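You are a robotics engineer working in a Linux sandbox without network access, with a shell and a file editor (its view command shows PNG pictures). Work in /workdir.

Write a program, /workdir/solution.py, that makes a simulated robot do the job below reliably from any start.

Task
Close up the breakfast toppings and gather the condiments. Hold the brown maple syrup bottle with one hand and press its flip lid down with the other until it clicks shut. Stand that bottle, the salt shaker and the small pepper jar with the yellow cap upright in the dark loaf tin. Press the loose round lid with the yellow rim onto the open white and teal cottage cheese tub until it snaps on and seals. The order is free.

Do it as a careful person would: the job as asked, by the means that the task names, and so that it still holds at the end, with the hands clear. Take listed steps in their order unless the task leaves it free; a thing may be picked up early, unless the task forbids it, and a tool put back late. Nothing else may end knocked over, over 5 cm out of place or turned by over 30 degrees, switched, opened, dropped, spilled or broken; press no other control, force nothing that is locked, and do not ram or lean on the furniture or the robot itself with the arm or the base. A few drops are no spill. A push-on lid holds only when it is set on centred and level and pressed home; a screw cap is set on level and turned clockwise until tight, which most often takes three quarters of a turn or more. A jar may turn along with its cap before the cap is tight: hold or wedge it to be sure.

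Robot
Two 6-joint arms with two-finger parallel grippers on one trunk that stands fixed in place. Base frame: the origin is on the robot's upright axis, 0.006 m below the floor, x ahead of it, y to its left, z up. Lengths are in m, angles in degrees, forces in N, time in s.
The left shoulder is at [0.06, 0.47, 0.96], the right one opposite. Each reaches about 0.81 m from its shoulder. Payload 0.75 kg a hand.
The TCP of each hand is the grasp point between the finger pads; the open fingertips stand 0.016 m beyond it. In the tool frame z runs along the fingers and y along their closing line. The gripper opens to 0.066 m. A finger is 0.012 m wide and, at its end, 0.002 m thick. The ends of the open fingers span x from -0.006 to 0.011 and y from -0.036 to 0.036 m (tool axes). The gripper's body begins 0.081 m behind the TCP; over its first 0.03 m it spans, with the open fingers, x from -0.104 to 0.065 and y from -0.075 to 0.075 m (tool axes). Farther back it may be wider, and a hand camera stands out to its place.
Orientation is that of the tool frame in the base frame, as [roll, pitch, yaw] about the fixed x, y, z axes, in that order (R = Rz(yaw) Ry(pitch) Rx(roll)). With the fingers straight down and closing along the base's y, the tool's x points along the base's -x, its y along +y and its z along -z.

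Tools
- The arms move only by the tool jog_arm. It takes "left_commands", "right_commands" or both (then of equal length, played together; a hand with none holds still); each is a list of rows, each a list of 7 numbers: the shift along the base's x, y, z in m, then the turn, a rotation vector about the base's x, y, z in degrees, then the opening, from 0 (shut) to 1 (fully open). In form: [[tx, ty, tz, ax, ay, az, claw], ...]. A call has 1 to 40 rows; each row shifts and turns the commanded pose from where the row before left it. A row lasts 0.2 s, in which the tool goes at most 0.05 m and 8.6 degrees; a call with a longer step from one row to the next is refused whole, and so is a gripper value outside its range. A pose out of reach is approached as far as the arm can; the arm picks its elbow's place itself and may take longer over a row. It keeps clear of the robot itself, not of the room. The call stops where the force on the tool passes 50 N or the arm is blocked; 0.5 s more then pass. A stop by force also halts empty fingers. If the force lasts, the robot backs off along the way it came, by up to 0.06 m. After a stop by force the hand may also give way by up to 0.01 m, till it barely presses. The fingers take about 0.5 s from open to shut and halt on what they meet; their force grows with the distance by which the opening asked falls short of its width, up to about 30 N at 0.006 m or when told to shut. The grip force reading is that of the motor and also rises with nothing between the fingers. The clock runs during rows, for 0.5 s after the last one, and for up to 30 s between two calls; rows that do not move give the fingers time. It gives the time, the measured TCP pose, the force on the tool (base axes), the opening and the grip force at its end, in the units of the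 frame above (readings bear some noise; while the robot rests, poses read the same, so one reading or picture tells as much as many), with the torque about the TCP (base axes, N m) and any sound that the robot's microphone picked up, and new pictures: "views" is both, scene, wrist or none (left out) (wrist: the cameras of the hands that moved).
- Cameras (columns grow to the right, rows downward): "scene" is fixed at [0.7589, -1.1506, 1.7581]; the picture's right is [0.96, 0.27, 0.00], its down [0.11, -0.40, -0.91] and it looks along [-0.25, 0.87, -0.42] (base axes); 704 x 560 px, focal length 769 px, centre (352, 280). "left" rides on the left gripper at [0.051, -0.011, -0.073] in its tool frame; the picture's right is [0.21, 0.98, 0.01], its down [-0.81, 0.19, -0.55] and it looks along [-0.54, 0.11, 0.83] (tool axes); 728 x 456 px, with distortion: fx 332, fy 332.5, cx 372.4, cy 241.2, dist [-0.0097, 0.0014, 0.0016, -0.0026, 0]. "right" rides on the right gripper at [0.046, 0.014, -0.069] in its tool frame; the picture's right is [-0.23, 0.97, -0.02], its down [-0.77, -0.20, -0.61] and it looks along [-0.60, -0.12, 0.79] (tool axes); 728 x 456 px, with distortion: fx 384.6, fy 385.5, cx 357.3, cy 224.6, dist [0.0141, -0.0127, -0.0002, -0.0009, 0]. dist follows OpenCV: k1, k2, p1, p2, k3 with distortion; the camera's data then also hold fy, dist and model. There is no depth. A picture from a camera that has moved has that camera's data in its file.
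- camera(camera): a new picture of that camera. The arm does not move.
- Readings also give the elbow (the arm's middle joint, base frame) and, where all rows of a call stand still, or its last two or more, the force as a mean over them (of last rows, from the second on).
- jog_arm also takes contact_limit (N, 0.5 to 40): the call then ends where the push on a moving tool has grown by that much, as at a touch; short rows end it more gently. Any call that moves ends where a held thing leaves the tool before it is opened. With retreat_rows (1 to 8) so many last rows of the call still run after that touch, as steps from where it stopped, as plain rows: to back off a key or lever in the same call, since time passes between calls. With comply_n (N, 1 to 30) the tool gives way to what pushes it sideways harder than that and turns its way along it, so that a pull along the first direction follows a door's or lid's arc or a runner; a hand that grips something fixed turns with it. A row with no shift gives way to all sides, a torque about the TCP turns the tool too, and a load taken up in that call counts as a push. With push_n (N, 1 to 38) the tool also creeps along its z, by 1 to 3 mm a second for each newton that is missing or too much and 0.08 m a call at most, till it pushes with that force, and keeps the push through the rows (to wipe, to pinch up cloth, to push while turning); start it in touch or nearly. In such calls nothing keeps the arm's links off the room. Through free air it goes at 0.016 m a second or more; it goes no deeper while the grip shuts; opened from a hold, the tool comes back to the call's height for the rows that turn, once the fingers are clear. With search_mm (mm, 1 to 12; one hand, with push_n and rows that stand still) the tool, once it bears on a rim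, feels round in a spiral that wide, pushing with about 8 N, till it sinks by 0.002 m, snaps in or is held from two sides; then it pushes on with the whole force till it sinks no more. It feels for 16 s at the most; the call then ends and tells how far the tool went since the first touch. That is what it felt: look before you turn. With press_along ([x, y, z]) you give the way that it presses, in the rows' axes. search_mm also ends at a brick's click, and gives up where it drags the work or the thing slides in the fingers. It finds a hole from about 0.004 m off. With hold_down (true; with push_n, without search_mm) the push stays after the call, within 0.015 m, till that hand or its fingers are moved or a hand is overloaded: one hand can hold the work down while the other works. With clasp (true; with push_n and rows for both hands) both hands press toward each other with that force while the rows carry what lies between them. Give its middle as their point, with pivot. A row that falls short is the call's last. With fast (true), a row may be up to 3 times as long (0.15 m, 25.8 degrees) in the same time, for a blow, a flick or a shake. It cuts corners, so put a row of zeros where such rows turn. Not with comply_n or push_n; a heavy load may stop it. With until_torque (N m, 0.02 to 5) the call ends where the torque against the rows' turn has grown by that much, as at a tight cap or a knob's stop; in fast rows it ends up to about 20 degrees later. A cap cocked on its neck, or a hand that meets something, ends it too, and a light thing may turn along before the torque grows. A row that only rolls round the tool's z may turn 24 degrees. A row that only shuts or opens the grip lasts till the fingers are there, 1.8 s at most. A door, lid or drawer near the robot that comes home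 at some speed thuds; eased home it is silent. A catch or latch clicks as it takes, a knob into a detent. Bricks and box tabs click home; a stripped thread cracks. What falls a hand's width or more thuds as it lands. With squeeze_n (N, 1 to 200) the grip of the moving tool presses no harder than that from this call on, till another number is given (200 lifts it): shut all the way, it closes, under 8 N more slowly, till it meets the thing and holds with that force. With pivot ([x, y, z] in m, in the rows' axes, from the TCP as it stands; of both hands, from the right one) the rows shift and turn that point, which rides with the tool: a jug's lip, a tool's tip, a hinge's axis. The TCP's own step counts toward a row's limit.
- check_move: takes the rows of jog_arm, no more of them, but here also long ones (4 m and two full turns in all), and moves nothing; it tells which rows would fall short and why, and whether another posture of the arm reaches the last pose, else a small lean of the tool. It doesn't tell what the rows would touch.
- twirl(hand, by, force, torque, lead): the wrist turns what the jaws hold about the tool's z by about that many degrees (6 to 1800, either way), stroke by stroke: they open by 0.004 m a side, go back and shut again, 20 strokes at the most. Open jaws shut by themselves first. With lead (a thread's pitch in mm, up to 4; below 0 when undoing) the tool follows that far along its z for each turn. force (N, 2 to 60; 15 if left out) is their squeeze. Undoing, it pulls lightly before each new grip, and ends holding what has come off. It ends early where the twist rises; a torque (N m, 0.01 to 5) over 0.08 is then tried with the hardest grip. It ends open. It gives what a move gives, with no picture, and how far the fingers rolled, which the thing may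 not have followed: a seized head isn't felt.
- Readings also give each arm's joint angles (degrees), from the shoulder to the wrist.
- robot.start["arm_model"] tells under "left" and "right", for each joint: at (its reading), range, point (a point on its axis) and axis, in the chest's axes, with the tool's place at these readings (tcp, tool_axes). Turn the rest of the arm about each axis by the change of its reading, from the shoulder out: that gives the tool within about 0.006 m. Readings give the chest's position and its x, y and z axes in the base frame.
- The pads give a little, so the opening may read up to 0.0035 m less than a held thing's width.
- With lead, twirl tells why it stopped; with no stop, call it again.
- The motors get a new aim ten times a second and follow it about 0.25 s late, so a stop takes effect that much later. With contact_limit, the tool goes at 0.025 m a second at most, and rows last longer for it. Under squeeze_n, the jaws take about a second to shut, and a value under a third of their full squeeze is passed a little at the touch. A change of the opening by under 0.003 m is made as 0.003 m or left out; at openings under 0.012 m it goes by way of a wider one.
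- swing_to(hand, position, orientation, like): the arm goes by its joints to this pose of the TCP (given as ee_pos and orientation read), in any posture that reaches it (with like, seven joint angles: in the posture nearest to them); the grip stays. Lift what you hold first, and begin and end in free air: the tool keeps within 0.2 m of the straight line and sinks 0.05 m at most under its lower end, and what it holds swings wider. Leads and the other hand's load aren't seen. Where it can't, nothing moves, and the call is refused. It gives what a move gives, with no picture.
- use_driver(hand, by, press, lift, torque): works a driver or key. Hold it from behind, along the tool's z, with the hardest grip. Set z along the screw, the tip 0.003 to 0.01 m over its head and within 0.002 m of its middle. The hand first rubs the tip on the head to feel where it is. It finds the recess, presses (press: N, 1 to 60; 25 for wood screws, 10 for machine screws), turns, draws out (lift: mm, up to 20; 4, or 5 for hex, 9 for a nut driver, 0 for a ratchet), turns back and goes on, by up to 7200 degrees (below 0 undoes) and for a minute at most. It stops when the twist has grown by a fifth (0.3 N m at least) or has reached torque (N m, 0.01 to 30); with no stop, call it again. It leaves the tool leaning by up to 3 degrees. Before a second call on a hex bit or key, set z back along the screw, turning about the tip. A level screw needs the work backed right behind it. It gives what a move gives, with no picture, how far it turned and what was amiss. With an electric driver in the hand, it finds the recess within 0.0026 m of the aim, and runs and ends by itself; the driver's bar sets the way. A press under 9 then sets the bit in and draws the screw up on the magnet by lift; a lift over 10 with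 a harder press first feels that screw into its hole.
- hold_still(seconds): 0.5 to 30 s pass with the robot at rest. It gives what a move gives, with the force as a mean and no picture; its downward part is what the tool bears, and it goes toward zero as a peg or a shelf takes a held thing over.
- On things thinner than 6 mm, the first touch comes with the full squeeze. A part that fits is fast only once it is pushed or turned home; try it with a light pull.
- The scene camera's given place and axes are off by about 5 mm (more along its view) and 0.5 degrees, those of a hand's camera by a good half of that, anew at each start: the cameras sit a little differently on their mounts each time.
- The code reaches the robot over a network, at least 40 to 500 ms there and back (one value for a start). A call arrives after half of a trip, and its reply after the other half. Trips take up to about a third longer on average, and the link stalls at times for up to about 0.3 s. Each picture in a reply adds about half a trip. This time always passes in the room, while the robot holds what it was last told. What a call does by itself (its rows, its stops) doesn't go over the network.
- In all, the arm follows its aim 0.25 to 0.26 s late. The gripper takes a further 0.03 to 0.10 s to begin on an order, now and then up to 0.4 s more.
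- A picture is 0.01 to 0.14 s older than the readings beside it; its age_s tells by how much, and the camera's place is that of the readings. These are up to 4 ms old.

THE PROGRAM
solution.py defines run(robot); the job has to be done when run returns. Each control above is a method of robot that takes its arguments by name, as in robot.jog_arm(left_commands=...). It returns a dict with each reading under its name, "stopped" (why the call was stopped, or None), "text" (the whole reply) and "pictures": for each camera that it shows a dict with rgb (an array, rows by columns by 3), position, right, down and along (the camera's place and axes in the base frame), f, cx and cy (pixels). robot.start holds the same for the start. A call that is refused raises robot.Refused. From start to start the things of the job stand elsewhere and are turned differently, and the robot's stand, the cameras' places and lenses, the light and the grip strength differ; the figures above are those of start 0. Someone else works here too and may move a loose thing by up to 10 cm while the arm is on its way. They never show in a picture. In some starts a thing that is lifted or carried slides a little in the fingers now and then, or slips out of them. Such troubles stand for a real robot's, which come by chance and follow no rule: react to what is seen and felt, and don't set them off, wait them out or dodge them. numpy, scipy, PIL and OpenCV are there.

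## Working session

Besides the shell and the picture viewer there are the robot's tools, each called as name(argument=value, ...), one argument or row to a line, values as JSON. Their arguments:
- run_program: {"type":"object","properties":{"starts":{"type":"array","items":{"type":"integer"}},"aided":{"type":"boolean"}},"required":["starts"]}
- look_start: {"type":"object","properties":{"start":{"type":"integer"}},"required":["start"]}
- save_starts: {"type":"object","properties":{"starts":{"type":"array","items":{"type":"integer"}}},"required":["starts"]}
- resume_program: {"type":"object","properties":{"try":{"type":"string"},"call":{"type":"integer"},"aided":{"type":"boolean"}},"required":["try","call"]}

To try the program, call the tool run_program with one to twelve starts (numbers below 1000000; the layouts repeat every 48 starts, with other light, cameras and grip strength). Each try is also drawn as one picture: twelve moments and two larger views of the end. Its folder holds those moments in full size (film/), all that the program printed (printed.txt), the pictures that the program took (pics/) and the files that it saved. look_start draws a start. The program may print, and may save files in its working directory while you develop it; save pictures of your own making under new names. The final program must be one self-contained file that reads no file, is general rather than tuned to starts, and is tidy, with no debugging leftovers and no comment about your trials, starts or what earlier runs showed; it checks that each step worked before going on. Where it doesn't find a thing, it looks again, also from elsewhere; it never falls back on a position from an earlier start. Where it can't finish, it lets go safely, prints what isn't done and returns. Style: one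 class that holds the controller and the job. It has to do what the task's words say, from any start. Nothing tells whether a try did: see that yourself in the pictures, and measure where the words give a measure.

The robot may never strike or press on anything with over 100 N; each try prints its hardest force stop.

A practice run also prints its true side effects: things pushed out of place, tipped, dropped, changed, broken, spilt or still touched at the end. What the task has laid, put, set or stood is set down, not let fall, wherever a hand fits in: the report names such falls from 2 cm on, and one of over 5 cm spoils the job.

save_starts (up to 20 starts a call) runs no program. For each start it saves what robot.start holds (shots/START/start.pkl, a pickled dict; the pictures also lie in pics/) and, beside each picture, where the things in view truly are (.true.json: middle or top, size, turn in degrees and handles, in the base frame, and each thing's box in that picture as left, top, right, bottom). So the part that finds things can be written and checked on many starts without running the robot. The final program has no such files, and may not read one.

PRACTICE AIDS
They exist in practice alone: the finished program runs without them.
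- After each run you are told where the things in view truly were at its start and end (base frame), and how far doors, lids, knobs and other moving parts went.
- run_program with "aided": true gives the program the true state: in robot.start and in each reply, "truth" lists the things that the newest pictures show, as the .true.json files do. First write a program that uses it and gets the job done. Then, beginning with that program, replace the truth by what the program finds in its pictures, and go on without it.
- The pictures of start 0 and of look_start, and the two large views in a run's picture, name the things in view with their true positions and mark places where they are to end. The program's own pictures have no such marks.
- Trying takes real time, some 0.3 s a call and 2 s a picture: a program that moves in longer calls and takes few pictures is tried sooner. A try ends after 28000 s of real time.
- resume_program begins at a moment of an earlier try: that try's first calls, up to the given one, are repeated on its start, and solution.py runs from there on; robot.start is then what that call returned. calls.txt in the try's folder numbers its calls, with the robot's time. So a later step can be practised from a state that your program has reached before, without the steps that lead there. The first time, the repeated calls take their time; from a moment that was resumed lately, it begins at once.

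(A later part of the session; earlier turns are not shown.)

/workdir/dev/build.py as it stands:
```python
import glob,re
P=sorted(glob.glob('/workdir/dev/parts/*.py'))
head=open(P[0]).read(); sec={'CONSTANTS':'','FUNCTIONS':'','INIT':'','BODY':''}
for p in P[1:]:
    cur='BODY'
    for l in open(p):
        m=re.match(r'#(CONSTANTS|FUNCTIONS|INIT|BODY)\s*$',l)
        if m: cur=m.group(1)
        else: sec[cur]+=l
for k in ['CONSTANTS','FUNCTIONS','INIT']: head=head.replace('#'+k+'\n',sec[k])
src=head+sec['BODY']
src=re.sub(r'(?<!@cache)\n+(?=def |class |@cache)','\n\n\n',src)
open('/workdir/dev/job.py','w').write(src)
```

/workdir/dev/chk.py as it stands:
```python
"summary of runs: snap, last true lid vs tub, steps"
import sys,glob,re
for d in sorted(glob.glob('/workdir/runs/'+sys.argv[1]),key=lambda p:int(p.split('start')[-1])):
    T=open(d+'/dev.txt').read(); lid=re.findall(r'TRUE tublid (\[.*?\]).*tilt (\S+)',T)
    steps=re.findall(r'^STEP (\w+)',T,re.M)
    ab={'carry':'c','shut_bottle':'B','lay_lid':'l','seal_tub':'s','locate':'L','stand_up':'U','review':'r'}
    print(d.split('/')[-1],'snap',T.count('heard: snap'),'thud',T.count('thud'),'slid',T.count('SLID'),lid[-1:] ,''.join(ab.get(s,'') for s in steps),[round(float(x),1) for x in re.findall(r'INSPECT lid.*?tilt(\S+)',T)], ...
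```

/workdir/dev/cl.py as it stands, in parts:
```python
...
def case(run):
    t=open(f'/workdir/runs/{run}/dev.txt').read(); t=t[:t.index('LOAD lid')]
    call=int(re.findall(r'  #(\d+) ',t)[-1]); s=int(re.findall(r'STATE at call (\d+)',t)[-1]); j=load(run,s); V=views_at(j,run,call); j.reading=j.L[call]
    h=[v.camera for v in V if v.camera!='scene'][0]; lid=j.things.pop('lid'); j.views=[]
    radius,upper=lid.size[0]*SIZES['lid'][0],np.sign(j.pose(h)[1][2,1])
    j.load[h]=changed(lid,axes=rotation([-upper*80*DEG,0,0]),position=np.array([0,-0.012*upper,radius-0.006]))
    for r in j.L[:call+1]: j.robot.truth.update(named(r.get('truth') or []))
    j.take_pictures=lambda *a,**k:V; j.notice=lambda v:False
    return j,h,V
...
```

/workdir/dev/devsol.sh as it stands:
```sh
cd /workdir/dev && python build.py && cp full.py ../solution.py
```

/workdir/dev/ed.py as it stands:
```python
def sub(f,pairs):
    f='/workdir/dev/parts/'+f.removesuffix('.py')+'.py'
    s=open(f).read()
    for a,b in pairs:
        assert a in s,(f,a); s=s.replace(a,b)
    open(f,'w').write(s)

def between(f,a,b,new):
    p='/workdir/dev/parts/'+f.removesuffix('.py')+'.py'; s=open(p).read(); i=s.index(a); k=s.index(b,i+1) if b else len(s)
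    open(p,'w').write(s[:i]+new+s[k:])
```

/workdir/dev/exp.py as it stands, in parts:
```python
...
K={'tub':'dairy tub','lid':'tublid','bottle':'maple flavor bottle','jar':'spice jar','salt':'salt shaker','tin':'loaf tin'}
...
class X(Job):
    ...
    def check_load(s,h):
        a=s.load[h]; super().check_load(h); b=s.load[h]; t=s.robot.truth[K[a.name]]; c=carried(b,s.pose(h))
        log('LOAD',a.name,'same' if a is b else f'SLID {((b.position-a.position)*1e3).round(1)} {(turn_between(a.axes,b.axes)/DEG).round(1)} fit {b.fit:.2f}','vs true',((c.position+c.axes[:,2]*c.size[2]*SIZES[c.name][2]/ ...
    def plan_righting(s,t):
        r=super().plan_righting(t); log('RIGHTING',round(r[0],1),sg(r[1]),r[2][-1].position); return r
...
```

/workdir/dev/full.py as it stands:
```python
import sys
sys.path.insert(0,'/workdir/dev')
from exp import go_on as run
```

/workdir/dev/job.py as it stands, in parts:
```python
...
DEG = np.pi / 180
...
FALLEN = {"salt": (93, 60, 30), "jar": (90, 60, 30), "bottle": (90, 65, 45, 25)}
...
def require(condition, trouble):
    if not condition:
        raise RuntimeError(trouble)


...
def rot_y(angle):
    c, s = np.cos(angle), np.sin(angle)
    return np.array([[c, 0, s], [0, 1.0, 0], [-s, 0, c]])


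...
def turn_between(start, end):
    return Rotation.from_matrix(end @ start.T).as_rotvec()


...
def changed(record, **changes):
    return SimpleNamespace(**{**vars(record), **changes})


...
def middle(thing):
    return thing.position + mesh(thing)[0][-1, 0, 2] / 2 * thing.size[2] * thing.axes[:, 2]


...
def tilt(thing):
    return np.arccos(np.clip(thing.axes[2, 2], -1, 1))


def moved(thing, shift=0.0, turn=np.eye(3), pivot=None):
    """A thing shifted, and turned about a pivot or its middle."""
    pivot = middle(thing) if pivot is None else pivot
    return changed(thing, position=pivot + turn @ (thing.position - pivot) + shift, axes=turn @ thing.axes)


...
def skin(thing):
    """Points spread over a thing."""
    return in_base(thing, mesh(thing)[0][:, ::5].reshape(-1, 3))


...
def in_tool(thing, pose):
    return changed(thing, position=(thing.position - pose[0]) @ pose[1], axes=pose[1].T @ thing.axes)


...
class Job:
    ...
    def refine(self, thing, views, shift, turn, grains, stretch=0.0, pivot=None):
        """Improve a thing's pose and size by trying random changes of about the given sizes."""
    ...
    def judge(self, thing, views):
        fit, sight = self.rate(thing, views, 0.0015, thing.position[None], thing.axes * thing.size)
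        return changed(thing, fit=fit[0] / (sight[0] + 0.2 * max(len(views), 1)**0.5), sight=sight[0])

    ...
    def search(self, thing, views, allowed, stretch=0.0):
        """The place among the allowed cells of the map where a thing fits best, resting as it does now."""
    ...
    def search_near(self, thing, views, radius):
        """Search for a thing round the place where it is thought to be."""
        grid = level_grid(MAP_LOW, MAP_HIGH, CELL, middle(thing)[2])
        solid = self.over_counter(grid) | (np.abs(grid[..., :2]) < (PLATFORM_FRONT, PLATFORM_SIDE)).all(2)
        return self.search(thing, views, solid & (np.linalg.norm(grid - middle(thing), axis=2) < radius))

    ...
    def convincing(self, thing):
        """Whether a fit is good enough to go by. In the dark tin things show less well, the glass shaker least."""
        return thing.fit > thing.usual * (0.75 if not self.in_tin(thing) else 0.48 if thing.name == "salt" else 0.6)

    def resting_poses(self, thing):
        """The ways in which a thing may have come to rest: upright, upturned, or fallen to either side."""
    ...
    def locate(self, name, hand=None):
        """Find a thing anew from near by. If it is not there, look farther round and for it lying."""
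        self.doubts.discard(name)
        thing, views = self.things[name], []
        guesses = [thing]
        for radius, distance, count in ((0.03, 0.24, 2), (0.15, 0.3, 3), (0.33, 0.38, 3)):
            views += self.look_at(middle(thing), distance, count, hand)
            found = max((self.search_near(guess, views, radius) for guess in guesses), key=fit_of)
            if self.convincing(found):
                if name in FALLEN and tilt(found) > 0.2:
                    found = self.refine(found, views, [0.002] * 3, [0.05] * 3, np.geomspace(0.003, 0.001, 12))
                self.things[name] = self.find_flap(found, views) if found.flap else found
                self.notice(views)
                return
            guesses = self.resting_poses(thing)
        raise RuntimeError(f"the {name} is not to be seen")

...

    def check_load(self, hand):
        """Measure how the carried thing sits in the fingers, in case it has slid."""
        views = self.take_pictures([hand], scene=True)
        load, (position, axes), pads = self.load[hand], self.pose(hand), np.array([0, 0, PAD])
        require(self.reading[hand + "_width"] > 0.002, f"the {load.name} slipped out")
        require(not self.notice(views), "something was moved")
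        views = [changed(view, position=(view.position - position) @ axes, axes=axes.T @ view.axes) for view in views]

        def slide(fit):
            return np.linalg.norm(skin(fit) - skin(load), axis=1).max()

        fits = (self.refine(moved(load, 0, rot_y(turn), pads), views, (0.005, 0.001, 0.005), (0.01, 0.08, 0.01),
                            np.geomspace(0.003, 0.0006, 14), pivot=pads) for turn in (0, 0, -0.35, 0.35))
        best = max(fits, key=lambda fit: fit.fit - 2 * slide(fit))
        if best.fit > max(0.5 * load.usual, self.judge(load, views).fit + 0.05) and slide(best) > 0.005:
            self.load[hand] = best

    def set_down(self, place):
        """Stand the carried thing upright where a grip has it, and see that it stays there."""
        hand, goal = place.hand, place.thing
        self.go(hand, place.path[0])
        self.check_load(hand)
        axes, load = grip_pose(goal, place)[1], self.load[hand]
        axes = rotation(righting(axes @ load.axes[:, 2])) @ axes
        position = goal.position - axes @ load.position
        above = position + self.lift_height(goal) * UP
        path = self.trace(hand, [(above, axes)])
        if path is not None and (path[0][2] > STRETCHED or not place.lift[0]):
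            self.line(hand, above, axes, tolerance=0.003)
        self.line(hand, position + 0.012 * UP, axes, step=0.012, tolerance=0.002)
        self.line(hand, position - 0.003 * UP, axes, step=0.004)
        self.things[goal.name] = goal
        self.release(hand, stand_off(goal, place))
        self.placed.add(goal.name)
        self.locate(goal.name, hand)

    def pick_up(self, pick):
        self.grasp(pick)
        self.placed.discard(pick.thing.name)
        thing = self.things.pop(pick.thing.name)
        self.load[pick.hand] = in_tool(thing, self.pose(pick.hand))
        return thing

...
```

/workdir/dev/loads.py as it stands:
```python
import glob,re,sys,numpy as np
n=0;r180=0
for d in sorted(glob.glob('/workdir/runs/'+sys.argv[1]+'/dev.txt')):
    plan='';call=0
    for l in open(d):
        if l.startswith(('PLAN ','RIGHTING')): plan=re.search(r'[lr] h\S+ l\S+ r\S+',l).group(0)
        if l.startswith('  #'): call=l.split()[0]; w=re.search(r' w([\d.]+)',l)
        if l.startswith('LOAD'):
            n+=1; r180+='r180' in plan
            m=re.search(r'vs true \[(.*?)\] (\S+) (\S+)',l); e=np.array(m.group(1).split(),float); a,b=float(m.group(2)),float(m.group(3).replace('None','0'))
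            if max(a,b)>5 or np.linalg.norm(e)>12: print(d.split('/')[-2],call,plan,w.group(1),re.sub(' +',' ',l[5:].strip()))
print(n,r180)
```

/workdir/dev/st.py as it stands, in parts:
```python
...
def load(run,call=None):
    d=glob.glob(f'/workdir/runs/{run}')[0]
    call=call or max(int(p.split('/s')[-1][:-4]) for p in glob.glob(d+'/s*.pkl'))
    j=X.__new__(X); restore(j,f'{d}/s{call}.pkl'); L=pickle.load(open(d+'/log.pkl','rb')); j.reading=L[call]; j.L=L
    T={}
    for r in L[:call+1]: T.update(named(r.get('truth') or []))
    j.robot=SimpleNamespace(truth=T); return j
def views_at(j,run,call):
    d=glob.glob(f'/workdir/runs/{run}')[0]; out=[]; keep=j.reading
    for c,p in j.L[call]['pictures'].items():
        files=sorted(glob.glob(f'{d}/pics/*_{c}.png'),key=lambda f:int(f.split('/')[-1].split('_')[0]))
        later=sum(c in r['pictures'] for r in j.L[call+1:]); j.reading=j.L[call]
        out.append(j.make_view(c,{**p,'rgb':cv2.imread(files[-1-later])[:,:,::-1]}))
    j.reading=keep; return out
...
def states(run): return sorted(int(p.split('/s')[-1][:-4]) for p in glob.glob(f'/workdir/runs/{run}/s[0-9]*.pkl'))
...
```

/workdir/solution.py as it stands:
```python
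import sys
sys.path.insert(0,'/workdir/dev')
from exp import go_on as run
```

View /tmp/m.png

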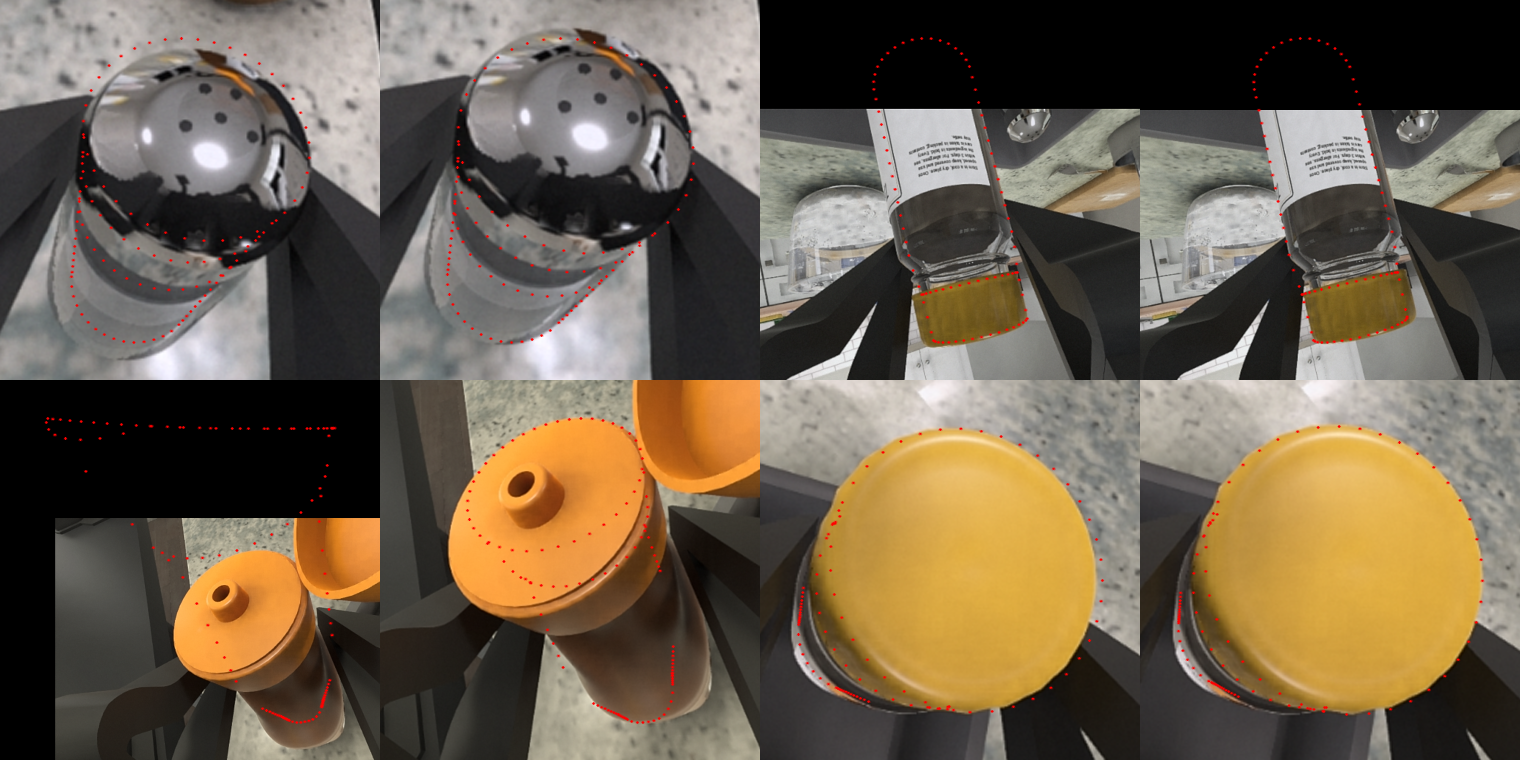

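```bash
cd /workdir/dev && export OMP_NUM_THREADS=1 OPENBLAS_NUM_THREADS=1 && cat > /tmp/e.py <<'EOF'
from ed import *
sub('60_carry',[('''        """Measure how the carried thing sits in the fingers, in case it has slid."""''','''        """Measure how far the carried thing has slid down in the fingers. The heavy bottle may also swing."""'''),
('''        fits = (self.refine(moved(load, 0, rot_y(turn), pads), views, (0.005, 0.001, 0.005), (0.01, 0.08, 0.01),
                            np.geomspace(0.003, 0.0006, 14), pivot=pads) for turn in (0, 0, -0.35, 0.35))
        best = max(fits, key=lambda fit: fit.fit - 2 * slide(fit))
        if best.fit > max(0.5 * load.usual, self.judge(load, views).fit + 0.05) and slide(best) > 0.005:
''','''        swing = (0, 0.06 if load.name == "bottle" else 0, 0)
        fits = (self.refine(moved(load, -way * load.axes[:, 2]), views, (0.0025, 0.001, 0.0025), swing,
                            np.geomspace(0.0025, 0.0006, 10), pivot=pads) for way in np.linspace(0, 0.04, 6))
        best = max(fits, key=lambda fit: fit.fit - 2 * slide(fit))
        gain = best.fit - self.judge(load, views).fit
        if best.fit > 0.5 * load.usual and gain > 0.05 + 3 * slide(best) and slide(best) > 0.005:
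''')])
sub('50_plan',[('''            found = max((self.search_near(guess, views, radius) for guess in guesses), key=fit_of)
            if self.convincing(found):
                if name in FALLEN and tilt(found) > 0.2:
                    found = self.refine(found, views, [0.002] * 3, [0.05] * 3, np.geomspace(0.003, 0.001, 12))
''','''            fits = [self.search_near(guess, views, radius) for guess in guesses]
            fits += [self.refine(fit, views, [0.005] * 3, [0.1] * 3, np.geomspace(0.005, 0.001, 14))
                     for fit in fits if name in FALLEN and tilt(fit) > 0.2]
            found = max(fits, key=fit_of)
            if self.convincing(found):
''')])
EOF
PYTHONPATH=.:$PYTHONPATH python /tmp/e.py && python build.py && cat > /tmp/t.py <<'EOF'
from st import *
def test(run,c0,c1,name,radius):
    j=load(run,c0); views=[v for k in range(c0+1,c1+1) for v in views_at(j,run,k)]
    th=j.things[name]; print(run,len(views),j.robot.truth[K[name]],th.usual)
    for g in j.resting_poses(th):
        f=j.search_near(g,views,radius); r=j.refine(f,views,[.005]*3,[.1]*3,np.geomspace(.005,.001,14))
        print('  ',middle(f),round(tilt(f)/DEG),round(f.fit,2),'->',middle(r),round(tilt(r)/DEG),round(r.fit,2))
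        if r.fit>.45:
            j.things[name]=r
            try: j.plan_righting(r)
            except Exception as e: print(e)
run='082_start1116'; T=open(f'/workdir/runs/{run}/dev.txt').read(); c0=int(re.search(r'STATE at call (\d+) cpu \d+\nSTEP locate',T).group(1)); S=states(run); test(run,c0,S[S.index(c0)+1],'bottle',.15)
EOF
PYTHONPATH=.:$PYTHONPATH timeout 500 python /tmp/t.py
```

```text
082_start1116 11 {'name': 'maple flavor bottle', 'centre': [0.182, -0.029, 0.853], 'size': [0.068, 0.044, 0.157], 'yaw': -73.0, 'tilt': 69, 'foot_top_z': [0.8, 0.905]} 0.6150126669468745
   [ 0.1534 -0.0343  0.9149] 0 0.0 -> [ 0.1567 -0.03    0.9042] 7 0.04
   [ 0.1573 -0.0409  0.8671] 90 0.13 -> [ 0.159  -0.0391  0.8649] 73 0.19
   [ 0.1747 -0.0325  0.8548] 90 0.22 -> [ 0.1756 -0.0323  0.8533] 69 0.6
RIGHTING 2.0 l h0.169 l90 r180 c0.0 q[-33.  32. 110. -96.  85. -39.] [0.2789 0.0097 0.8034]
   [ 0.1581 -0.0178  0.8985] 65 0.01 -> [ 0.1563 -0.0175  0.8964] 65 0.01
   [ 0.1213 -0.0038  0.8873] 65 0.1 -> [ 0.1223 -0.0065  0.8858] 64 0.12
   [ 0.1673 -0.0287  0.915 ] 45 0.01 -> [ 0.1694 -0.0292  0.9086] 43 0.03
   [ 0.1324 -0.0157  0.9063] 45 0.03 -> [ 0.14   -0.0122  0.8989] 40 0.06
   [ 0.1379 -0.0331  0.9216] 25 0.03 -> [ 0.1412 -0.0315  0.9166] 24 0.05
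   [ 0.1424 -0.0307  0.9164] 25 0.06 -> [ 0.1374 -0.0323  0.9146] 28 0.08
```

```bash
cd /workdir/dev && export OMP_NUM_THREADS=1 OPENBLAS_NUM_THREADS=1 && cat > /tmp/e.py <<'EOF'
from ed import *
between('50_plan','            fits = [self.search_near(guess','            if self.convincing(found):','''            found = max((self.search_near(guess, views, radius) for guess in guesses), key=fit_of)
            if name in FALLEN and tilt(found) > 0.2:
                found = self.refine(found, views, [0.005] * 3, [0.1] * 3, np.geomspace(0.005, 0.001, 16))
''')
EOF
PYTHONPATH=.:$PYTHONPATH python /tmp/e.py && sh devsol.sh && cat > /tmp/t.py <<'EOF'
from st import *
S=pickle.load(open('/tmp/loadset.pkl','rb'))
class T(Job):
    def take_pictures(s,*a,**k): return s.V
    def pose(s,h): return np.zeros(3),np.eye(3)
    def notice(s,v): return False
j=T.__new__(T); j.random=np.random.default_rng(0); j.reading={'left_width':.03}; n=0
for o in S:
    j.grey,j.errors,j.V=o['grey'],o['errors'],o['views']; a=o['load']; j.load={'left':a}; j.check_load('left'); b=j.load['left']
    e=(middle(b)-middle(a))@a.axes*1e3; s=o['slide']*1e3; ang=turn_between(a.axes,b.axes)[1]/DEG; n+=a is not b
    if abs(e[2]-s[2])>5.5 or abs(ang)>4: print(o['run'],o['call'],a.name,o['plan'],s.round(),o['tilt'],e.round(),round(ang),round(b.fit,2))
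print(n)
EOF
PYTHONPATH=.:$PYTHONPATH timeout 500 python /tmp/t.py; grep -B1 -m1 "STEP locate" ../runs/082_start1116/dev.txt
```

```text
067_start1069 52 jar l h0.072 l15 r180 [-0.  1. -0.] 2 [ -1.  -5. -23.] 0 0.37
082_start1117 119 bottle l h0.169 l75 r180 [-2. -4.  3.] 3 [ 0. -6. -0.] 4 0.49
082_start1119 60 jar r h0.072 l30 r0 [-2.  4. -6.] 5 [0. 0. 0.] 0 0.65
082_start1119 109 bottle r h0.1 l60 r180 [ 17.   5. -31.] 8 [0. 0. 0.] 0 0.64
082_start1119 117 bottle r h0.1 l60 r180 [ 18.   3. -22.] 4 [0. 0. 0.] 0 0.64
60
STATE at call 120 cpu 79
STEP locate ['bottle']
```

```bash
cd /workdir/dev && export OMP_NUM_THREADS=1 OPENBLAS_NUM_THREADS=1 && cat > /tmp/e.py <<'EOF'
from ed import *
between('60_carry','    def check_load(self, hand):','    def set_down(self, place):','''    def check_load(self, hand):
        """Measure how far the carried thing has slid down in the fingers. The heavy bottle may also swing.

        A slide has to show the more clearly in the pictures, if the fingers have not felt it.
        """
        views = self.take_pictures([hand], scene=True)
        load, (position, axes), width = self.load[hand], self.pose(hand), self.reading[hand + "_width"]
        require(width > 0.002, f"the {load.name} slipped out")
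        require(not self.notice(views), "something was moved")
        views = [changed(view, position=(view.position - position) @ axes, axes=axes.T @ view.axes) for view in views]
        swing, doubt = (0, 0.06 if load.name == "bottle" else 0, 0), 0 if width < load.width - 0.001 else 8
        best = max(0.42 * load.usual, self.judge(load, views).fit + 0.03)
        for way in np.linspace(0, 0.04, 6):
            slid = self.refine(moved(load, -way * load.axes[:, 2]), views, (0.003, 0.001, 0.003), swing,
                               np.geomspace(0.003, 0.0006, 12), pivot=np.array([0, 0, PAD]))
            slide = np.linalg.norm(skin(slid) - skin(load), axis=1).max()
            if slid.fit - doubt * slide > best:
                best, self.load[hand] = slid.fit - doubt * slide, slid if slide > 0.005 else load

''')
sub('60_carry',[('''        self.load[pick.hand] = in_tool(thing, self.pose(pick.hand))
''','''        self.load[pick.hand] = changed(in_tool(thing, self.pose(pick.hand)), width=self.reading[pick.hand + "_width"])
''')])
EOF
PYTHONPATH=.:$PYTHONPATH python /tmp/e.py && sh devsol.sh && sed -i "s/a=o\['load'\];/a=changed(o['load'],width=.03-o['dw']);/" /tmp/t.py && PYTHONPATH=.:$PYTHONPATH timeout 500 python /tmp/t.py; echo /workdir/runs/082_start1116/s120.pkl > resume.txt
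```

```text
057_start27 100 bottle l h0.169 l15 r0 [-1.  0. -6.] 1 [0. 0. 0.] 0 0.63
082_start1117 119 bottle l h0.169 l75 r180 [-2. -4.  3.] 3 [ 0. -6. -1.] 4 0.49
082_start1119 109 bottle r h0.1 l60 r180 [ 17.   5. -31.] 8 [ 12.  -7. -39.] -7 0.33
082_start1119 117 bottle r h0.1 l60 r180 [ 18.   3. -22.] 4 [ 19.   1. -31.] -5 0.39
082_start1120 189 bottle l h0.169 l30 r180 [  1.   1. -11.] 1 [0. 0. 0.] 0 0.63
56
```

resume_program(
  try="082_start1116",
  call=120,
  aided=true,
)

```text
start 1116: the program ran to its end; ended at 927 s after 302 calls; force stops 0; side effects: none; picture: runs/083_start1116/film.png
truly, at the start (base frame, m): maple flavor bottle middle [0.275, -0.017, 0.884], turned -113.0 degrees; maple flavor bottle flip lid middle [0.306, -0.03, 0.973], turned to 141.5 degrees (shut 0.0, open 150.0); loaf tin top [0.501, -0.001, 0.809], turned 97.0 degrees; spice jar middle [0.367, 0.167, 0.853], turned 16.0 degrees; salt shaker middle [0.276, -0.144, 0.846], turned 26.0 degrees; dairy tub middle [0.46, -0.202, 0.857], turned 152.0 degrees; lid middle [0.367, 0.167, 0.895], turned 16.0 degrees; lid middle [0.355, -0.245, 0.81], turned -47.0 degrees; loaf tin middle [0.501, -0.001, 0.838], turned 97.0 degrees; cereal bowl middle [0.583, -0.37, 0.836], turned -93.0 degrees; flour ramekin middle [0.301, -0.532, 0.827], turned -38.0 degrees
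truly, at the end (base frame, m): maple flavor bottle middle [0.508, -0.066, 0.888], turned 17.0 degrees; maple flavor bottle flip lid middle [0.508, -0.066, 0.971], turned to -0.0 degrees (shut 0.0, open 150.0); loaf tin top [0.501, -0.001, 0.809], turned 97.0 degrees; spice jar middle [0.505, -0.014, 0.856], turned 52.0 degrees; salt shaker middle [0.501, 0.043, 0.85], turned -75.0 degrees; dairy tub middle [0.461, -0.201, 0.857], turned 152.0 degrees; flour ramekin middle [0.301, -0.532, 0.827], turned -38.0 degrees
truly, parts that move: maple flavor bottle flip lid turns from 0 (shut) to 150 (open) degrees: 141.5 at the start, -0 to 141.5 on the way, -0 at the end; island middle drawer slides from 0 (shut) to 378 (open) mm: 0 at the start, 0 to 0 on the way, 0 at the end; island right drawer slides from 0 (shut) to 378 (open) mm: 0 at the start, 0 to 0 on the way, 0 at the end
Trouble: the bottle is not to be seen
Trouble: the bottle is not where it was
All done.
```

run_program(
  starts=[1124,1125,1126,1127,1128,1129,1130,1131,1132,1133,1134,1135],
  aided=true,
)

```text
start 1124: the program ran to its end; ended at 694 s after 266 calls; force stops 0; side effects: none; picture: runs/084_start1124/film.png
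truly, at the start (base frame, m): maple flavor bottle middle [0.42, 0.119, 0.907], turned -68.0 degrees; maple flavor bottle flip lid middle [0.447, 0.13, 1.002], turned to 118.2 degrees (shut 0.0, open 150.0); spice jar middle [0.425, 0.232, 0.875], turned -166.0 degrees; salt shaker middle [0.382, -0.105, 0.868], turned -69.0 degrees; dairy tub middle [0.492, -0.175, 0.88], turned 73.0 degrees; lid middle [0.425, 0.232, 0.918], turned -166.0 degrees; lid middle [0.369, -0.225, 0.832], turned -153.0 degrees; loaf tin middle [0.628, 0.074, 0.861], turned -166.0 degrees
truly, at the end (base frame, m): maple flavor bottle middle [0.681, 0.085, 0.911], turned -106.0 degrees; maple flavor bottle flip lid middle [0.68, 0.085, 0.994], turned to 0.0 degrees (shut 0.0, open 150.0); loaf tin top [0.628, 0.074, 0.831], turned -166.0 degrees; spice jar middle [0.571, 0.058, 0.879], turned -52.0 degrees; salt shaker middle [0.63, 0.071, 0.872], turned -34.0 degrees; dairy tub middle [0.484, -0.173, 0.88], turned 72.0 degrees; flour ramekin middle [0.427, -0.519, 0.85], turned -62.0 degrees; rolling pin middle [0.504, 0.501, 0.856], turned -102.0 degrees
truly, parts that move: maple flavor bottle flip lid turns from 0 (shut) to 150 (open) degrees: 118.2 at the start, -0 to 118.3 on the way, 0 at the end; island middle drawer slides from 0 (shut) to 381 (open) mm: 0 at the start, 0 to 0 on the way, 0 at the end; island left drawer slides from 0 (shut) to 381 (open) mm: -0 at the start, -0 to -0 on the way, -0 at the end; island right drawer slides from 0 (shut) to 381 (open) mm: 0 at the start, 0 to 0 on the way, 0 at the end
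All done.

start 1125: the program ran to its end; ended at 631 s after 280 calls; force stops 0; side effects: none; picture: runs/084_start1125/film.png
truly, at the start (base frame, m): maple flavor bottle middle [0.554, 0.04, 1.011], turned 46.0 degrees; maple flavor bottle flip lid middle [0.528, 0.065, 1.115], turned to 128.7 degrees (shut 0.0, open 150.0); spice jar middle [0.369, 0.183, 0.975], turned -23.0 degrees; salt shaker middle [0.363, 0.051, 0.972], turned -35.0 degrees; dairy tub middle [0.619, -0.172, 0.98], turned 52.0 degrees; flour ramekin middle [0.493, -0.595, 0.946], turned -35.0 degrees; lid middle [0.369, 0.183, 1.023], turned -23.0 degrees; lid middle [0.481, -0.296, 0.926], turned -73.0 degrees; rolling pin middle [0.416, 0.768, 0.949], turned -123.0 degrees; pastry blender middle [0.529, -0.761, 0.936], turned -89.0 degrees
truly, at the end (base frame, m): maple flavor bottle middle [0.639, 0.203, 1.015], turned 64.0 degrees; maple flavor bottle flip lid middle [0.639, 0.203, 1.109], turned to -0.0 degrees (shut 0.0, open 150.0); spice jar middle [0.692, 0.2, 0.979], turned 38.0 degrees; salt shaker middle [0.755, 0.206, 0.976], turned -51.0 degrees; dairy tub middle [0.617, -0.171, 0.98], turned 53.0 degrees; flour ramekin middle [0.493, -0.595, 0.946], turned -35.0 degrees; rolling pin middle [0.416, 0.768, 0.949], turned -123.0 degrees
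truly, parts that move: maple flavor bottle flip lid turns from 0 (shut) to 150 (open) degrees: 128.7 at the start, -0 to 128.7 on the way, -0 at the end; island middle drawer slides from 0 (shut) to 430 (open) mm: 0 at the start, 0 to 0 on the way, 0 at the end; island right drawer slides from 0 (shut) to 430 (open) mm: 0 at the start, 0 to 0 on the way, 0 at the end
All done.

start 1126: the program ran to its end; ended at 568 s after 278 calls; force stops 0; side effects: none; picture: runs/084_start1126/film.png
truly, at the start (base frame, m): maple flavor bottle middle [0.238, 0.138, 0.882], turned 48.0 degrees; maple flavor bottle flip lid middle [0.212, 0.162, 0.968], turned to 149.7 degrees (shut 0.0, open 150.0); loaf tin top [0.545, 0.273, 0.807], turned 61.0 degrees; spice jar middle [0.285, -0.019, 0.85], turned 147.0 degrees; salt shaker middle [0.298, 0.321, 0.843], turned -17.0 degrees; dairy tub middle [0.422, -0.045, 0.855], turned 130.0 degrees; flour ramekin middle [0.305, -0.491, 0.825], turned -143.0 degrees; loaf tin middle [0.545, 0.273, 0.836], turned 61.0 degrees; rolling pin middle [0.314, 0.617, 0.829], turned -54.0 degrees; biscuit ring middle [0.648, 0.45, 0.844], turned -19.0 degrees; pastry blender middle [0.361, -0.664, 0.815], turned -90.0 degrees; teaspoon middle [0.494, -0.412, 0.81], turned -5.0 degrees
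truly, at the end (base frame, m): maple flavor bottle middle [0.52, 0.225, 0.885], turned 122.0 degrees; maple flavor bottle flip lid middle [0.521, 0.225, 0.968], turned to -0.0 degrees (shut 0.0, open 150.0); spice jar middle [0.545, 0.275, 0.854], turned -172.0 degrees; salt shaker middle [0.578, 0.33, 0.847], turned -36.0 degrees; dairy tub middle [0.42, -0.044, 0.855], turned 128.0 degrees; flour ramekin middle [0.305, -0.491, 0.825], turned -143.0 degrees; rolling pin middle [0.314, 0.617, 0.829], turned -54.0 degrees
truly, parts that move: maple flavor bottle flip lid turns from 0 (shut) to 150 (open) degrees: 149.7 at the start, -0 to 149.7 on the way, -0 at the end
All done.

start 1127: the program ran to its end; ended at 790 s after 367 calls; force stops 0; side effects: none; picture: runs/084_start1127/film.png
truly, at the start (base frame, m): maple flavor bottle middle [0.413, -0.022, 0.876], turned -35.0 degrees; maple flavor bottle flip lid middle [0.432, 0.005, 0.964], turned to 141.6 degrees (shut 0.0, open 150.0); loaf tin top [0.612, 0.077, 0.802], turned 176.0 degrees; spice jar middle [0.307, 0.252, 0.845], turned -168.0 degrees; salt shaker middle [0.462, -0.121, 0.842], turned -119.0 degrees; dairy tub middle [0.496, -0.241, 0.85], turned -90.0 degrees; lid middle [0.307, 0.252, 0.887], turned -168.0 degrees; lid middle [0.363, -0.306, 0.803], turned -40.0 degrees; loaf tin middle [0.612, 0.077, 0.831], turned 176.0 degrees
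truly, at the end (base frame, m): maple flavor bottle middle [0.664, 0.071, 0.88], turned 57.0 degrees; maple flavor bottle flip lid middle [0.665, 0.071, 0.962], turned to -0.0 degrees (shut 0.0, open 150.0); loaf tin top [0.612, 0.077, 0.802], turned 176.0 degrees; spice jar middle [0.552, 0.084, 0.849], turned -49.0 degrees; salt shaker middle [0.615, 0.079, 0.845], turned 161.0 degrees; dairy tub middle [0.496, -0.241, 0.85], turned -90.0 degrees; rolling pin middle [0.361, 0.532, 0.823], turned -69.0 degrees; flour ramekin middle [0.377, -0.456, 0.82], turned -145.0 degrees
truly, parts that move: maple flavor bottle flip lid turns from 0 (shut) to 150 (open) degrees: 141.6 at the start, -0 to 141.8 on the way, -0 at the end; island middle drawer slides from 0 (shut) to 375 (open) mm: 0 at the start, 0 to 0 on the way, 0 at the end; island left drawer slides from 0 (shut) to 375 (open) mm: 0 at the start, 0 to 0 on the way, 0 at the end; island right drawer slides from 0 (shut) to 375 (open) mm: 0 at the start, 0 to 0 on the way, 0 at the end
All done.

start 1128: the program ran to its end; ended at 580 s after 253 calls; force stops 0; side effects: none; picture: runs/084_start1128/film.png
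truly, at the start (base frame, m): maple flavor bottle middle [0.399, 0.544, 0.991], turned -51.0 degrees; maple flavor bottle flip lid middle [0.427, 0.567, 1.091], turned to 137.3 degrees (shut 0.0, open 150.0); loaf tin top [0.72, 0.488, 0.909], turned -4.0 degrees; spice jar middle [0.366, 0.454, 0.957], turned 138.0 degrees; salt shaker middle [0.473, 0.697, 0.949], turned 150.0 degrees; dairy tub middle [0.619, 0.312, 0.962], turned -44.0 degrees; pastry blender middle [0.417, -0.374, 0.919], turned -97.0 degrees; lid middle [0.366, 0.454, 1.003], turned 138.0 degrees; kitchen scale tare button middle [0.568, -0.443, 0.925], slid to -0.0 (shut 0.0, open 0.002); lid middle [0.442, 0.221, 0.91], turned -67.0 degrees; kitchen scale middle [0.661, -0.392, 0.914], turned -94.0 degrees; flour ramekin middle [0.412, -0.108, 0.929], turned -122.0 degrees
truly, at the end (base frame, m): maple flavor bottle middle [0.648, 0.491, 0.996], turned -85.0 degrees; maple flavor bottle flip lid middle [0.647, 0.491, 1.087], turned to -0.0 degrees (shut 0.0, open 150.0); spice jar middle [0.709, 0.495, 0.961], turned 95.0 degrees; salt shaker middle [0.765, 0.483, 0.953], turned -174.0 degrees; dairy tub middle [0.61, 0.307, 0.962], turned -46.0 degrees; pastry blender middle [0.417, -0.374, 0.919], turned -97.0 degrees; lid middle [0.61, 0.307, 1.018], turned -31.0 degrees
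truly, parts that move: maple flavor bottle flip lid turns from 0 (shut) to 150 (open) degrees: 137.3 at the start, -0 to 137.3 on the way, -0 at the end; kitchen scale tare button slides from 0 (shut) to 2 (open) mm: -0 at the start, -0 to -0 on the way, -0 at the end; island middle drawer slides from 0 (shut) to 417 (open) mm: 0 at the start, 0 to 0 on the way, 0 at the end; island left drawer slides from 0 (shut) to 417 (open) mm: -0 at the start, -0 to -0 on the way, -0 at the end; island right drawer slides from 0 (shut) to 417 (open) mm: 0 at the start, 0 to 0 on the way, 0 at the end
All done.

start 1129: the program ran to its end; ended at 610 s after 287 calls; force stops 0; side effects: none; picture: runs/084_start1129/film.png
truly, at the start (base frame, m): maple flavor bottle middle [0.35, 0.152, 0.908], turned 154.0 degrees; maple flavor bottle flip lid middle [0.338, 0.127, 1.005], turned to 108.1 degrees (shut 0.0, open 150.0); loaf tin top [0.52, 0.008, 0.832], turned -88.0 degrees; spice jar middle [0.323, 0.249, 0.876], turned 113.0 degrees; salt shaker middle [0.323, 0.048, 0.869], turned 123.0 degrees; dairy tub middle [0.496, -0.181, 0.881], turned 146.0 degrees; lid middle [0.323, 0.249, 0.919], turned 113.0 degrees; lid middle [0.368, -0.216, 0.833], turned -148.0 degrees; loaf tin middle [0.52, 0.008, 0.862], turned -88.0 degrees
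truly, at the end (base frame, m): maple flavor bottle middle [0.519, 0.069, 0.912], turned -170.0 degrees; maple flavor bottle flip lid middle [0.518, 0.07, 0.996], turned to -0.0 degrees (shut 0.0, open 150.0); loaf tin top [0.52, 0.008, 0.832], turned -88.0 degrees; spice jar middle [0.521, 0.018, 0.88], turned -175.0 degrees; salt shaker middle [0.524, -0.042, 0.873], turned 115.0 degrees; dairy tub middle [0.496, -0.181, 0.881], turned 146.0 degrees; flour ramekin middle [0.359, -0.517, 0.851], turned -93.0 degrees; rolling pin middle [0.433, 0.531, 0.855], turned -89.0 degrees
truly, parts that move: maple flavor bottle flip lid turns from 0 (shut) to 150 (open) degrees: 108.1 at the start, -0 to 108.1 on the way, -0 at the end; island middle drawer slides from 0 (shut) to 382 (open) mm: 0 at the start, 0 to 0 on the way, 0 at the end
Trouble: the lid slipped out of the clasp
Trouble: the lid slipped out of the clasp
Trouble: the clasped lid did not get to its goal
All done.

start 1130: the program ran to its end; ended at 530 s after 258 calls; force stops 0; side effects: none; picture: runs/084_start1130/film.png
truly, at the start (base frame, m): maple flavor bottle middle [0.362, 0.269, 0.863], turned 120.0 degrees; maple flavor bottle flip lid middle [0.34, 0.256, 0.957], turned to 105.9 degrees (shut 0.0, open 150.0); loaf tin top [0.581, 0.092, 0.79], turned 29.0 degrees; spice jar middle [0.335, 0.125, 0.832], turned 82.0 degrees; salt shaker middle [0.383, 0.062, 0.827], turned 163.0 degrees; dairy tub middle [0.42, -0.118, 0.837], turned 146.0 degrees; lid middle [0.335, 0.125, 0.874], turned 82.0 degrees; lid middle [0.307, -0.118, 0.791], turned -112.0 degrees; loaf tin middle [0.581, 0.092, 0.819], turned 29.0 degrees
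truly, at the end (base frame, m): maple flavor bottle middle [0.54, 0.067, 0.867], turned 89.0 degrees; maple flavor bottle flip lid middle [0.54, 0.067, 0.948], turned to -0.0 degrees (shut 0.0, open 150.0); spice jar middle [0.583, 0.092, 0.836], turned 13.0 degrees; salt shaker middle [0.64, 0.119, 0.831], turned 91.0 degrees; dairy tub middle [0.42, -0.112, 0.837], turned 146.0 degrees; flour ramekin middle [0.297, -0.445, 0.808], turned -149.0 degrees
truly, parts that move: maple flavor bottle flip lid turns from 0 (shut) to 150 (open) degrees: 105.9 at the start, -0 to 106 on the way, -0 at the end; island middle drawer slides from 0 (shut) to 369 (open) mm: 0 at the start, 0 to 0 on the way, 0 at the end
All done.

start 1131: the program ran to its end; ended at 554 s after 252 calls; force stops 0; side effects: none; picture: runs/084_start1131/film.png
truly, at the start (base frame, m): maple flavor bottle middle [0.278, 0.095, 0.878], turned 7.0 degrees; maple flavor bottle flip lid middle [0.274, 0.123, 0.972], turned to 114.3 degrees (shut 0.0, open 150.0); loaf tin top [0.53, 0.163, 0.804], turned -58.0 degrees; spice jar middle [0.284, 0.216, 0.847], turned 62.0 degrees; salt shaker middle [0.273, -0.126, 0.844], turned 179.0 degrees; dairy tub middle [0.448, -0.136, 0.851], turned 177.0 degrees; lid middle [0.284, 0.216, 0.888], turned 62.0 degrees; lid middle [0.299, -0.261, 0.805], turned -110.0 degrees; loaf tin middle [0.53, 0.163, 0.833], turned -58.0 degrees; cereal bowl middle [0.517, -0.324, 0.831], turned -133.0 degrees
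truly, at the end (base frame, m): maple flavor bottle middle [0.503, 0.208, 0.882], turned 3.0 degrees; maple flavor bottle flip lid middle [0.503, 0.208, 0.963], turned to -0.0 degrees (shut 0.0, open 150.0); loaf tin top [0.53, 0.163, 0.804], turned -58.0 degrees; spice jar middle [0.531, 0.161, 0.851], turned 143.0 degrees; salt shaker middle [0.562, 0.11, 0.848], turned 161.0 degrees; dairy tub middle [0.444, -0.127, 0.851], turned 177.0 degrees; rolling pin middle [0.3, 0.53, 0.826], turned -84.0 degrees; flour ramekin middle [0.403, -0.566, 0.822], turned -117.0 degrees
truly, parts that move: maple flavor bottle flip lid turns from 0 (shut) to 150 (open) degrees: 114.3 at the start, -0 to 114.3 on the way, -0 at the end
All done.

start 1132: the program ran to its end; ended at 658 s after 276 calls; force stops 0; side effects: none; picture: runs/084_start1132/film.png
truly, at the start (base frame, m): maple flavor bottle middle [0.324, 0.038, 1.002], turned -25.0 degrees; maple flavor bottle flip lid middle [0.335, 0.062, 1.11], turned to 100.0 degrees (shut 0.0, open 150.0); loaf tin top [0.55, 0.282, 0.919], turned -8.0 degrees; spice jar middle [0.308, 0.226, 0.967], turned -96.0 degrees; salt shaker middle [0.305, -0.09, 0.961], turned 23.0 degrees; dairy tub middle [0.623, -0.14, 0.972], turned 145.0 degrees; lid middle [0.308, 0.226, 1.014], turned -96.0 degrees; flour ramekin middle [0.464, -0.544, 0.939], turned -43.0 degrees; rolling pin middle [0.395, 0.722, 0.946], turned -95.0 degrees; lid middle [0.407, -0.23, 0.919], turned -139.0 degrees; loaf tin middle [0.55, 0.282, 0.951], turned -8.0 degrees; pastry blender middle [0.499, -0.8, 0.929], turned -101.0 degrees
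truly, at the end (base frame, m): maple flavor bottle middle [0.491, 0.289, 1.006], turned 52.0 degrees; maple flavor bottle flip lid middle [0.492, 0.288, 1.098], turned to -0.0 degrees (shut 0.0, open 150.0); spice jar middle [0.552, 0.283, 0.971], turned -4.0 degrees; salt shaker middle [0.622, 0.273, 0.965], turned 35.0 degrees; dairy tub middle [0.621, -0.138, 0.972], turned 145.0 degrees; flour ramekin middle [0.464, -0.544, 0.939], turned -43.0 degrees; lid middle [0.552, 0.283, 1.018], turned -4.0 degrees; rolling pin middle [0.395, 0.722, 0.946], turned -95.0 degrees; loaf tin middle [0.55, 0.282, 0.951], turned -8.0 degrees
truly, parts that move: maple flavor bottle flip lid turns from 0 (shut) to 150 (open) degrees: 100 at the start, -0 to 100 on the way, -0 at the end; island middle drawer slides from 0 (shut) to 421 (open) mm: 0 at the start, 0 to 0 on the way, 0 at the end; island right drawer slides from 0 (shut) to 421 (open) mm: 0 at the start, 0 to 0 on the way, 0 at the end
All done.

start 1133: the program ran to its end; ended at 584 s after 256 calls; force stops 0; side effects: none; picture: runs/084_start1133/film.png
truly, at the start (base frame, m): maple flavor bottle middle [0.387, 0.122, 0.983], turned 96.0 degrees; maple flavor bottle flip lid middle [0.351, 0.118, 1.084], turned to 131.6 degrees (shut 0.0, open 150.0); spice jar middle [0.363, 0.029, 0.948], turned 120.0 degrees; salt shaker middle [0.377, 0.254, 0.944], turned 95.0 degrees; dairy tub middle [0.464, -0.083, 0.953], turned -92.0 degrees; flour ramekin middle [0.342, -0.533, 0.92], turned -141.0 degrees; rolling pin middle [0.395, 0.717, 0.925], turned -91.0 degrees; pastry blender middle [0.411, -0.732, 0.909], turned -91.0 degrees; lid middle [0.406, -0.219, 0.901],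 turned -101.0 degrees; teaspoon middle [0.621, -0.598, 0.904], turned 19.0 degrees; cereal bowl middle [0.636, -0.284, 0.931], turned -82.0 degrees; island right drawer middle [0.48, -0.531, 0.749], slid to 0.0 (shut 0.0, open 0.42)
truly, at the end (base frame, m): maple flavor bottle middle [0.625, 0.242, 0.987], turned 130.0 degrees; maple flavor bottle flip lid middle [0.625, 0.242, 1.079], turned to -0.0 degrees (shut 0.0, open 150.0); loaf tin top [0.604, 0.188, 0.9], turned -110.0 degrees; spice jar middle [0.604, 0.185, 0.952], turned 58.0 degrees; salt shaker middle [0.589, 0.118, 0.948], turned 142.0 degrees; dairy tub middle [0.467, -0.081, 0.953], turned -92.0 degrees; flour ramekin middle [0.342, -0.533, 0.92], turned -141.0 degrees; rolling pin middle [0.395, 0.717, 0.925], turned -91.0 degrees; pastry blender middle [0.411, -0.732, 0.909], turned -91.0 degrees
truly, parts that move: maple flavor bottle flip lid turns from 0 (shut) to 150 (open) degrees: 131.6 at the start, -0 to 131.7 on the way, -0 at the end; island right drawer slides from 0 (shut) to 420 (open) mm: 0 at the start, 0 to 0 on the way, 0 at the end; kitchen scale tare button slides from 0 (shut) to 2 (open) mm: -0 at the start, -0 to -0 on the way, -0 at the end; island middle drawer slides from 0 (shut) to 420 (open) mm: 0 at the start, 0 to 0 on the way, 0 at the end
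All done.

start 1134: the program ran to its end; ended at 764 s after 310 calls; force stops 0; side effects: none; picture: runs/084_start1134/film.png
truly, at the start (base frame, m): maple flavor bottle middle [0.446, -0.489, 0.985], turned 42.0 degrees; maple flavor bottle flip lid middle [0.423, -0.464, 1.089], turned to 125.1 degrees (shut 0.0, open 150.0); spice jar middle [0.542, -0.477, 0.951], turned -55.0 degrees; salt shaker middle [0.36, -0.667, 0.943], turned 118.0 degrees; dairy tub middle [0.496, -0.776, 0.956], turned -17.0 degrees; lid middle [0.542, -0.477, 0.997], turned -55.0 degrees
truly, at the end (base frame, m): maple flavor bottle middle [0.685, -0.509, 0.99], turned 37.0 degrees; maple flavor bottle flip lid middle [0.685, -0.509, 1.082], turned to -0.0 degrees (shut 0.0, open 150.0); spice jar middle [0.69, -0.575, 0.955], turned -9.0 degrees; salt shaker middle [0.697, -0.644, 0.947], turned 74.0 degrees; dairy tub middle [0.495, -0.775, 0.956], turned -17.0 degrees; lid middle [0.495, -0.775, 1.012], turned -81.0 degrees
truly, parts that move: maple flavor bottle flip lid turns from 0 (shut) to 150 (open) degrees: 125.1 at the start, -0 to 125.2 on the way, -0 at the end; island left drawer slides from 0 (shut) to 420 (open) mm: -0 at the start, -0 to -0 on the way, -0 at the end; island middle drawer slides from 0 (shut) to 420 (open) mm: 0 at the start, 0 to 0 on the way, 0 at the end; island right drawer slides from 0 (shut) to 420 (open) mm: 0 at the start, 0 to 0 on the way, 0 at the end
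All done.

start 1135: the program ran to its end; ended at 562 s after 261 calls; force stops 0; side effects: none; picture: runs/084_start1135/film.png
truly, at the start (base frame, m): maple flavor bottle middle [0.321, 0.229, 0.903], turned -150.0 degrees; maple flavor bottle flip lid middle [0.339, 0.199, 0.992], turned to 140.9 degrees (shut 0.0, open 150.0); loaf tin top [0.548, 0.22, 0.827], turned -170.0 degrees; spice jar middle [0.318, 0.063, 0.871], turned -158.0 degrees; salt shaker middle [0.364, -0.026, 0.867], turned 18.0 degrees; dairy tub middle [0.509, -0.01, 0.875], turned -125.0 degrees; lid middle [0.318, 0.063, 0.913], turned -158.0 degrees; lid middle [0.399, -0.145, 0.828], turned -43.0 degrees; loaf tin middle [0.548, 0.22, 0.857], turned -170.0 degrees
truly, at the end (base frame, m): maple flavor bottle middle [0.498, 0.21, 0.906], turned -109.0 degrees; maple flavor bottle flip lid middle [0.497, 0.21, 0.99], turned to -0.0 degrees (shut 0.0, open 150.0); spice jar middle [0.549, 0.219, 0.875], turned 152.0 degrees; salt shaker middle [0.612, 0.227, 0.87], turned 67.0 degrees; dairy tub middle [0.514, -0.004, 0.875], turned -125.0 degrees; rolling pin middle [0.324, 0.648, 0.851], turned -52.0 degrees; flour ramekin middle [0.449, -0.464, 0.845], turned -91.0 degrees
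truly, parts that move: maple flavor bottle flip lid turns from 0 (shut) to 150 (open) degrees: 140.9 at the start, -0 to 141.1 on the way, -0 at the end; island middle drawer slides from 0 (shut) to 382 (open) mm: 0 at the start, 0 to 0 on the way, 0 at the end; island right drawer slides from 0 (shut) to 382 (open) mm: 0 at the start, 0 to 0 on the way, 0 at the end
All done.
```

```bash
cd /workdir/dev && python chk.py '084*' | cut -c1-300; python loads.py '084*' | cut -c1-170
```

```text
084_start1124 snap 1 thud 0 slid 2 [('[0.482, -0.174, 0.932]', '0')] ccBBcllsssr [4.7, 0.3, 0.3] [] []
084_start1125 snap 1 thud 0 slid 2 [('[0.617, -0.172, 1.039]', '0')] ccBBcllsssr [3.8, 0.1, 0.3] [] []
084_start1126 snap 1 thud 0 slid 0 [('[0.421, -0.043, 0.906]', '1')] ccBclssssr [7.4, 6.2, 0.5, 0.5] [] []
084_start1127 snap 1 thud 0 slid 0 [('[0.496, -0.241, 0.901]', '0')] cccBBclllsssr [7.0, 0.3, 0.4] [] []
084_start1128 snap 1 thud 0 slid 0 [('[0.609, 0.308, 1.019]', '0')] ccBBcllsssr [5.3, 0.4, 0.3] [] []
084_start1129 snap 1 thud 0 slid 0 [('[0.496, -0.18, 0.932]', '0')] ccBclLlssr [0.3, 0.2] ["the lid slipped out of the clasp')", "the lid slipped out of the clasp')", "the clasped lid did not get to its goal')"] []
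084_start1130 snap 1 thud 0 slid 0 [('[0.418, -0.114, 0.887]', '0')] ccBBclssr [0.1, 0.2] [] []
084_start1131 snap 1 thud 0 slid 0 [('[0.445, -0.127, 0.901]', '0')] ccBcllssr [0.3, 0.4] [] []
084_start1132 snap 1 thud 0 slid 0 [('[0.621, -0.138, 1.028]', '0')] ccBBcllsssr [4.8, 0.2, 0.3] [] []
084_start1133 snap 1 thud 0 slid 1 [('[0.467, -0.081, 1.009]', '0')] ccBcllsssr [3.7, 0.1, 0.1] [] []
084_start1134 snap 1 thud 0 slid 1 [('[0.496, -0.776, 1.013]', '0')] ccBBcllsssr [6.8, 0.1, 0.2] [] []
084_start1135 snap 1 thud 0 slid 0 [('[0.514, -0.004, 0.927]', '0')] ccBBcllssr [0.3, 0.3] [] []
45 8
```

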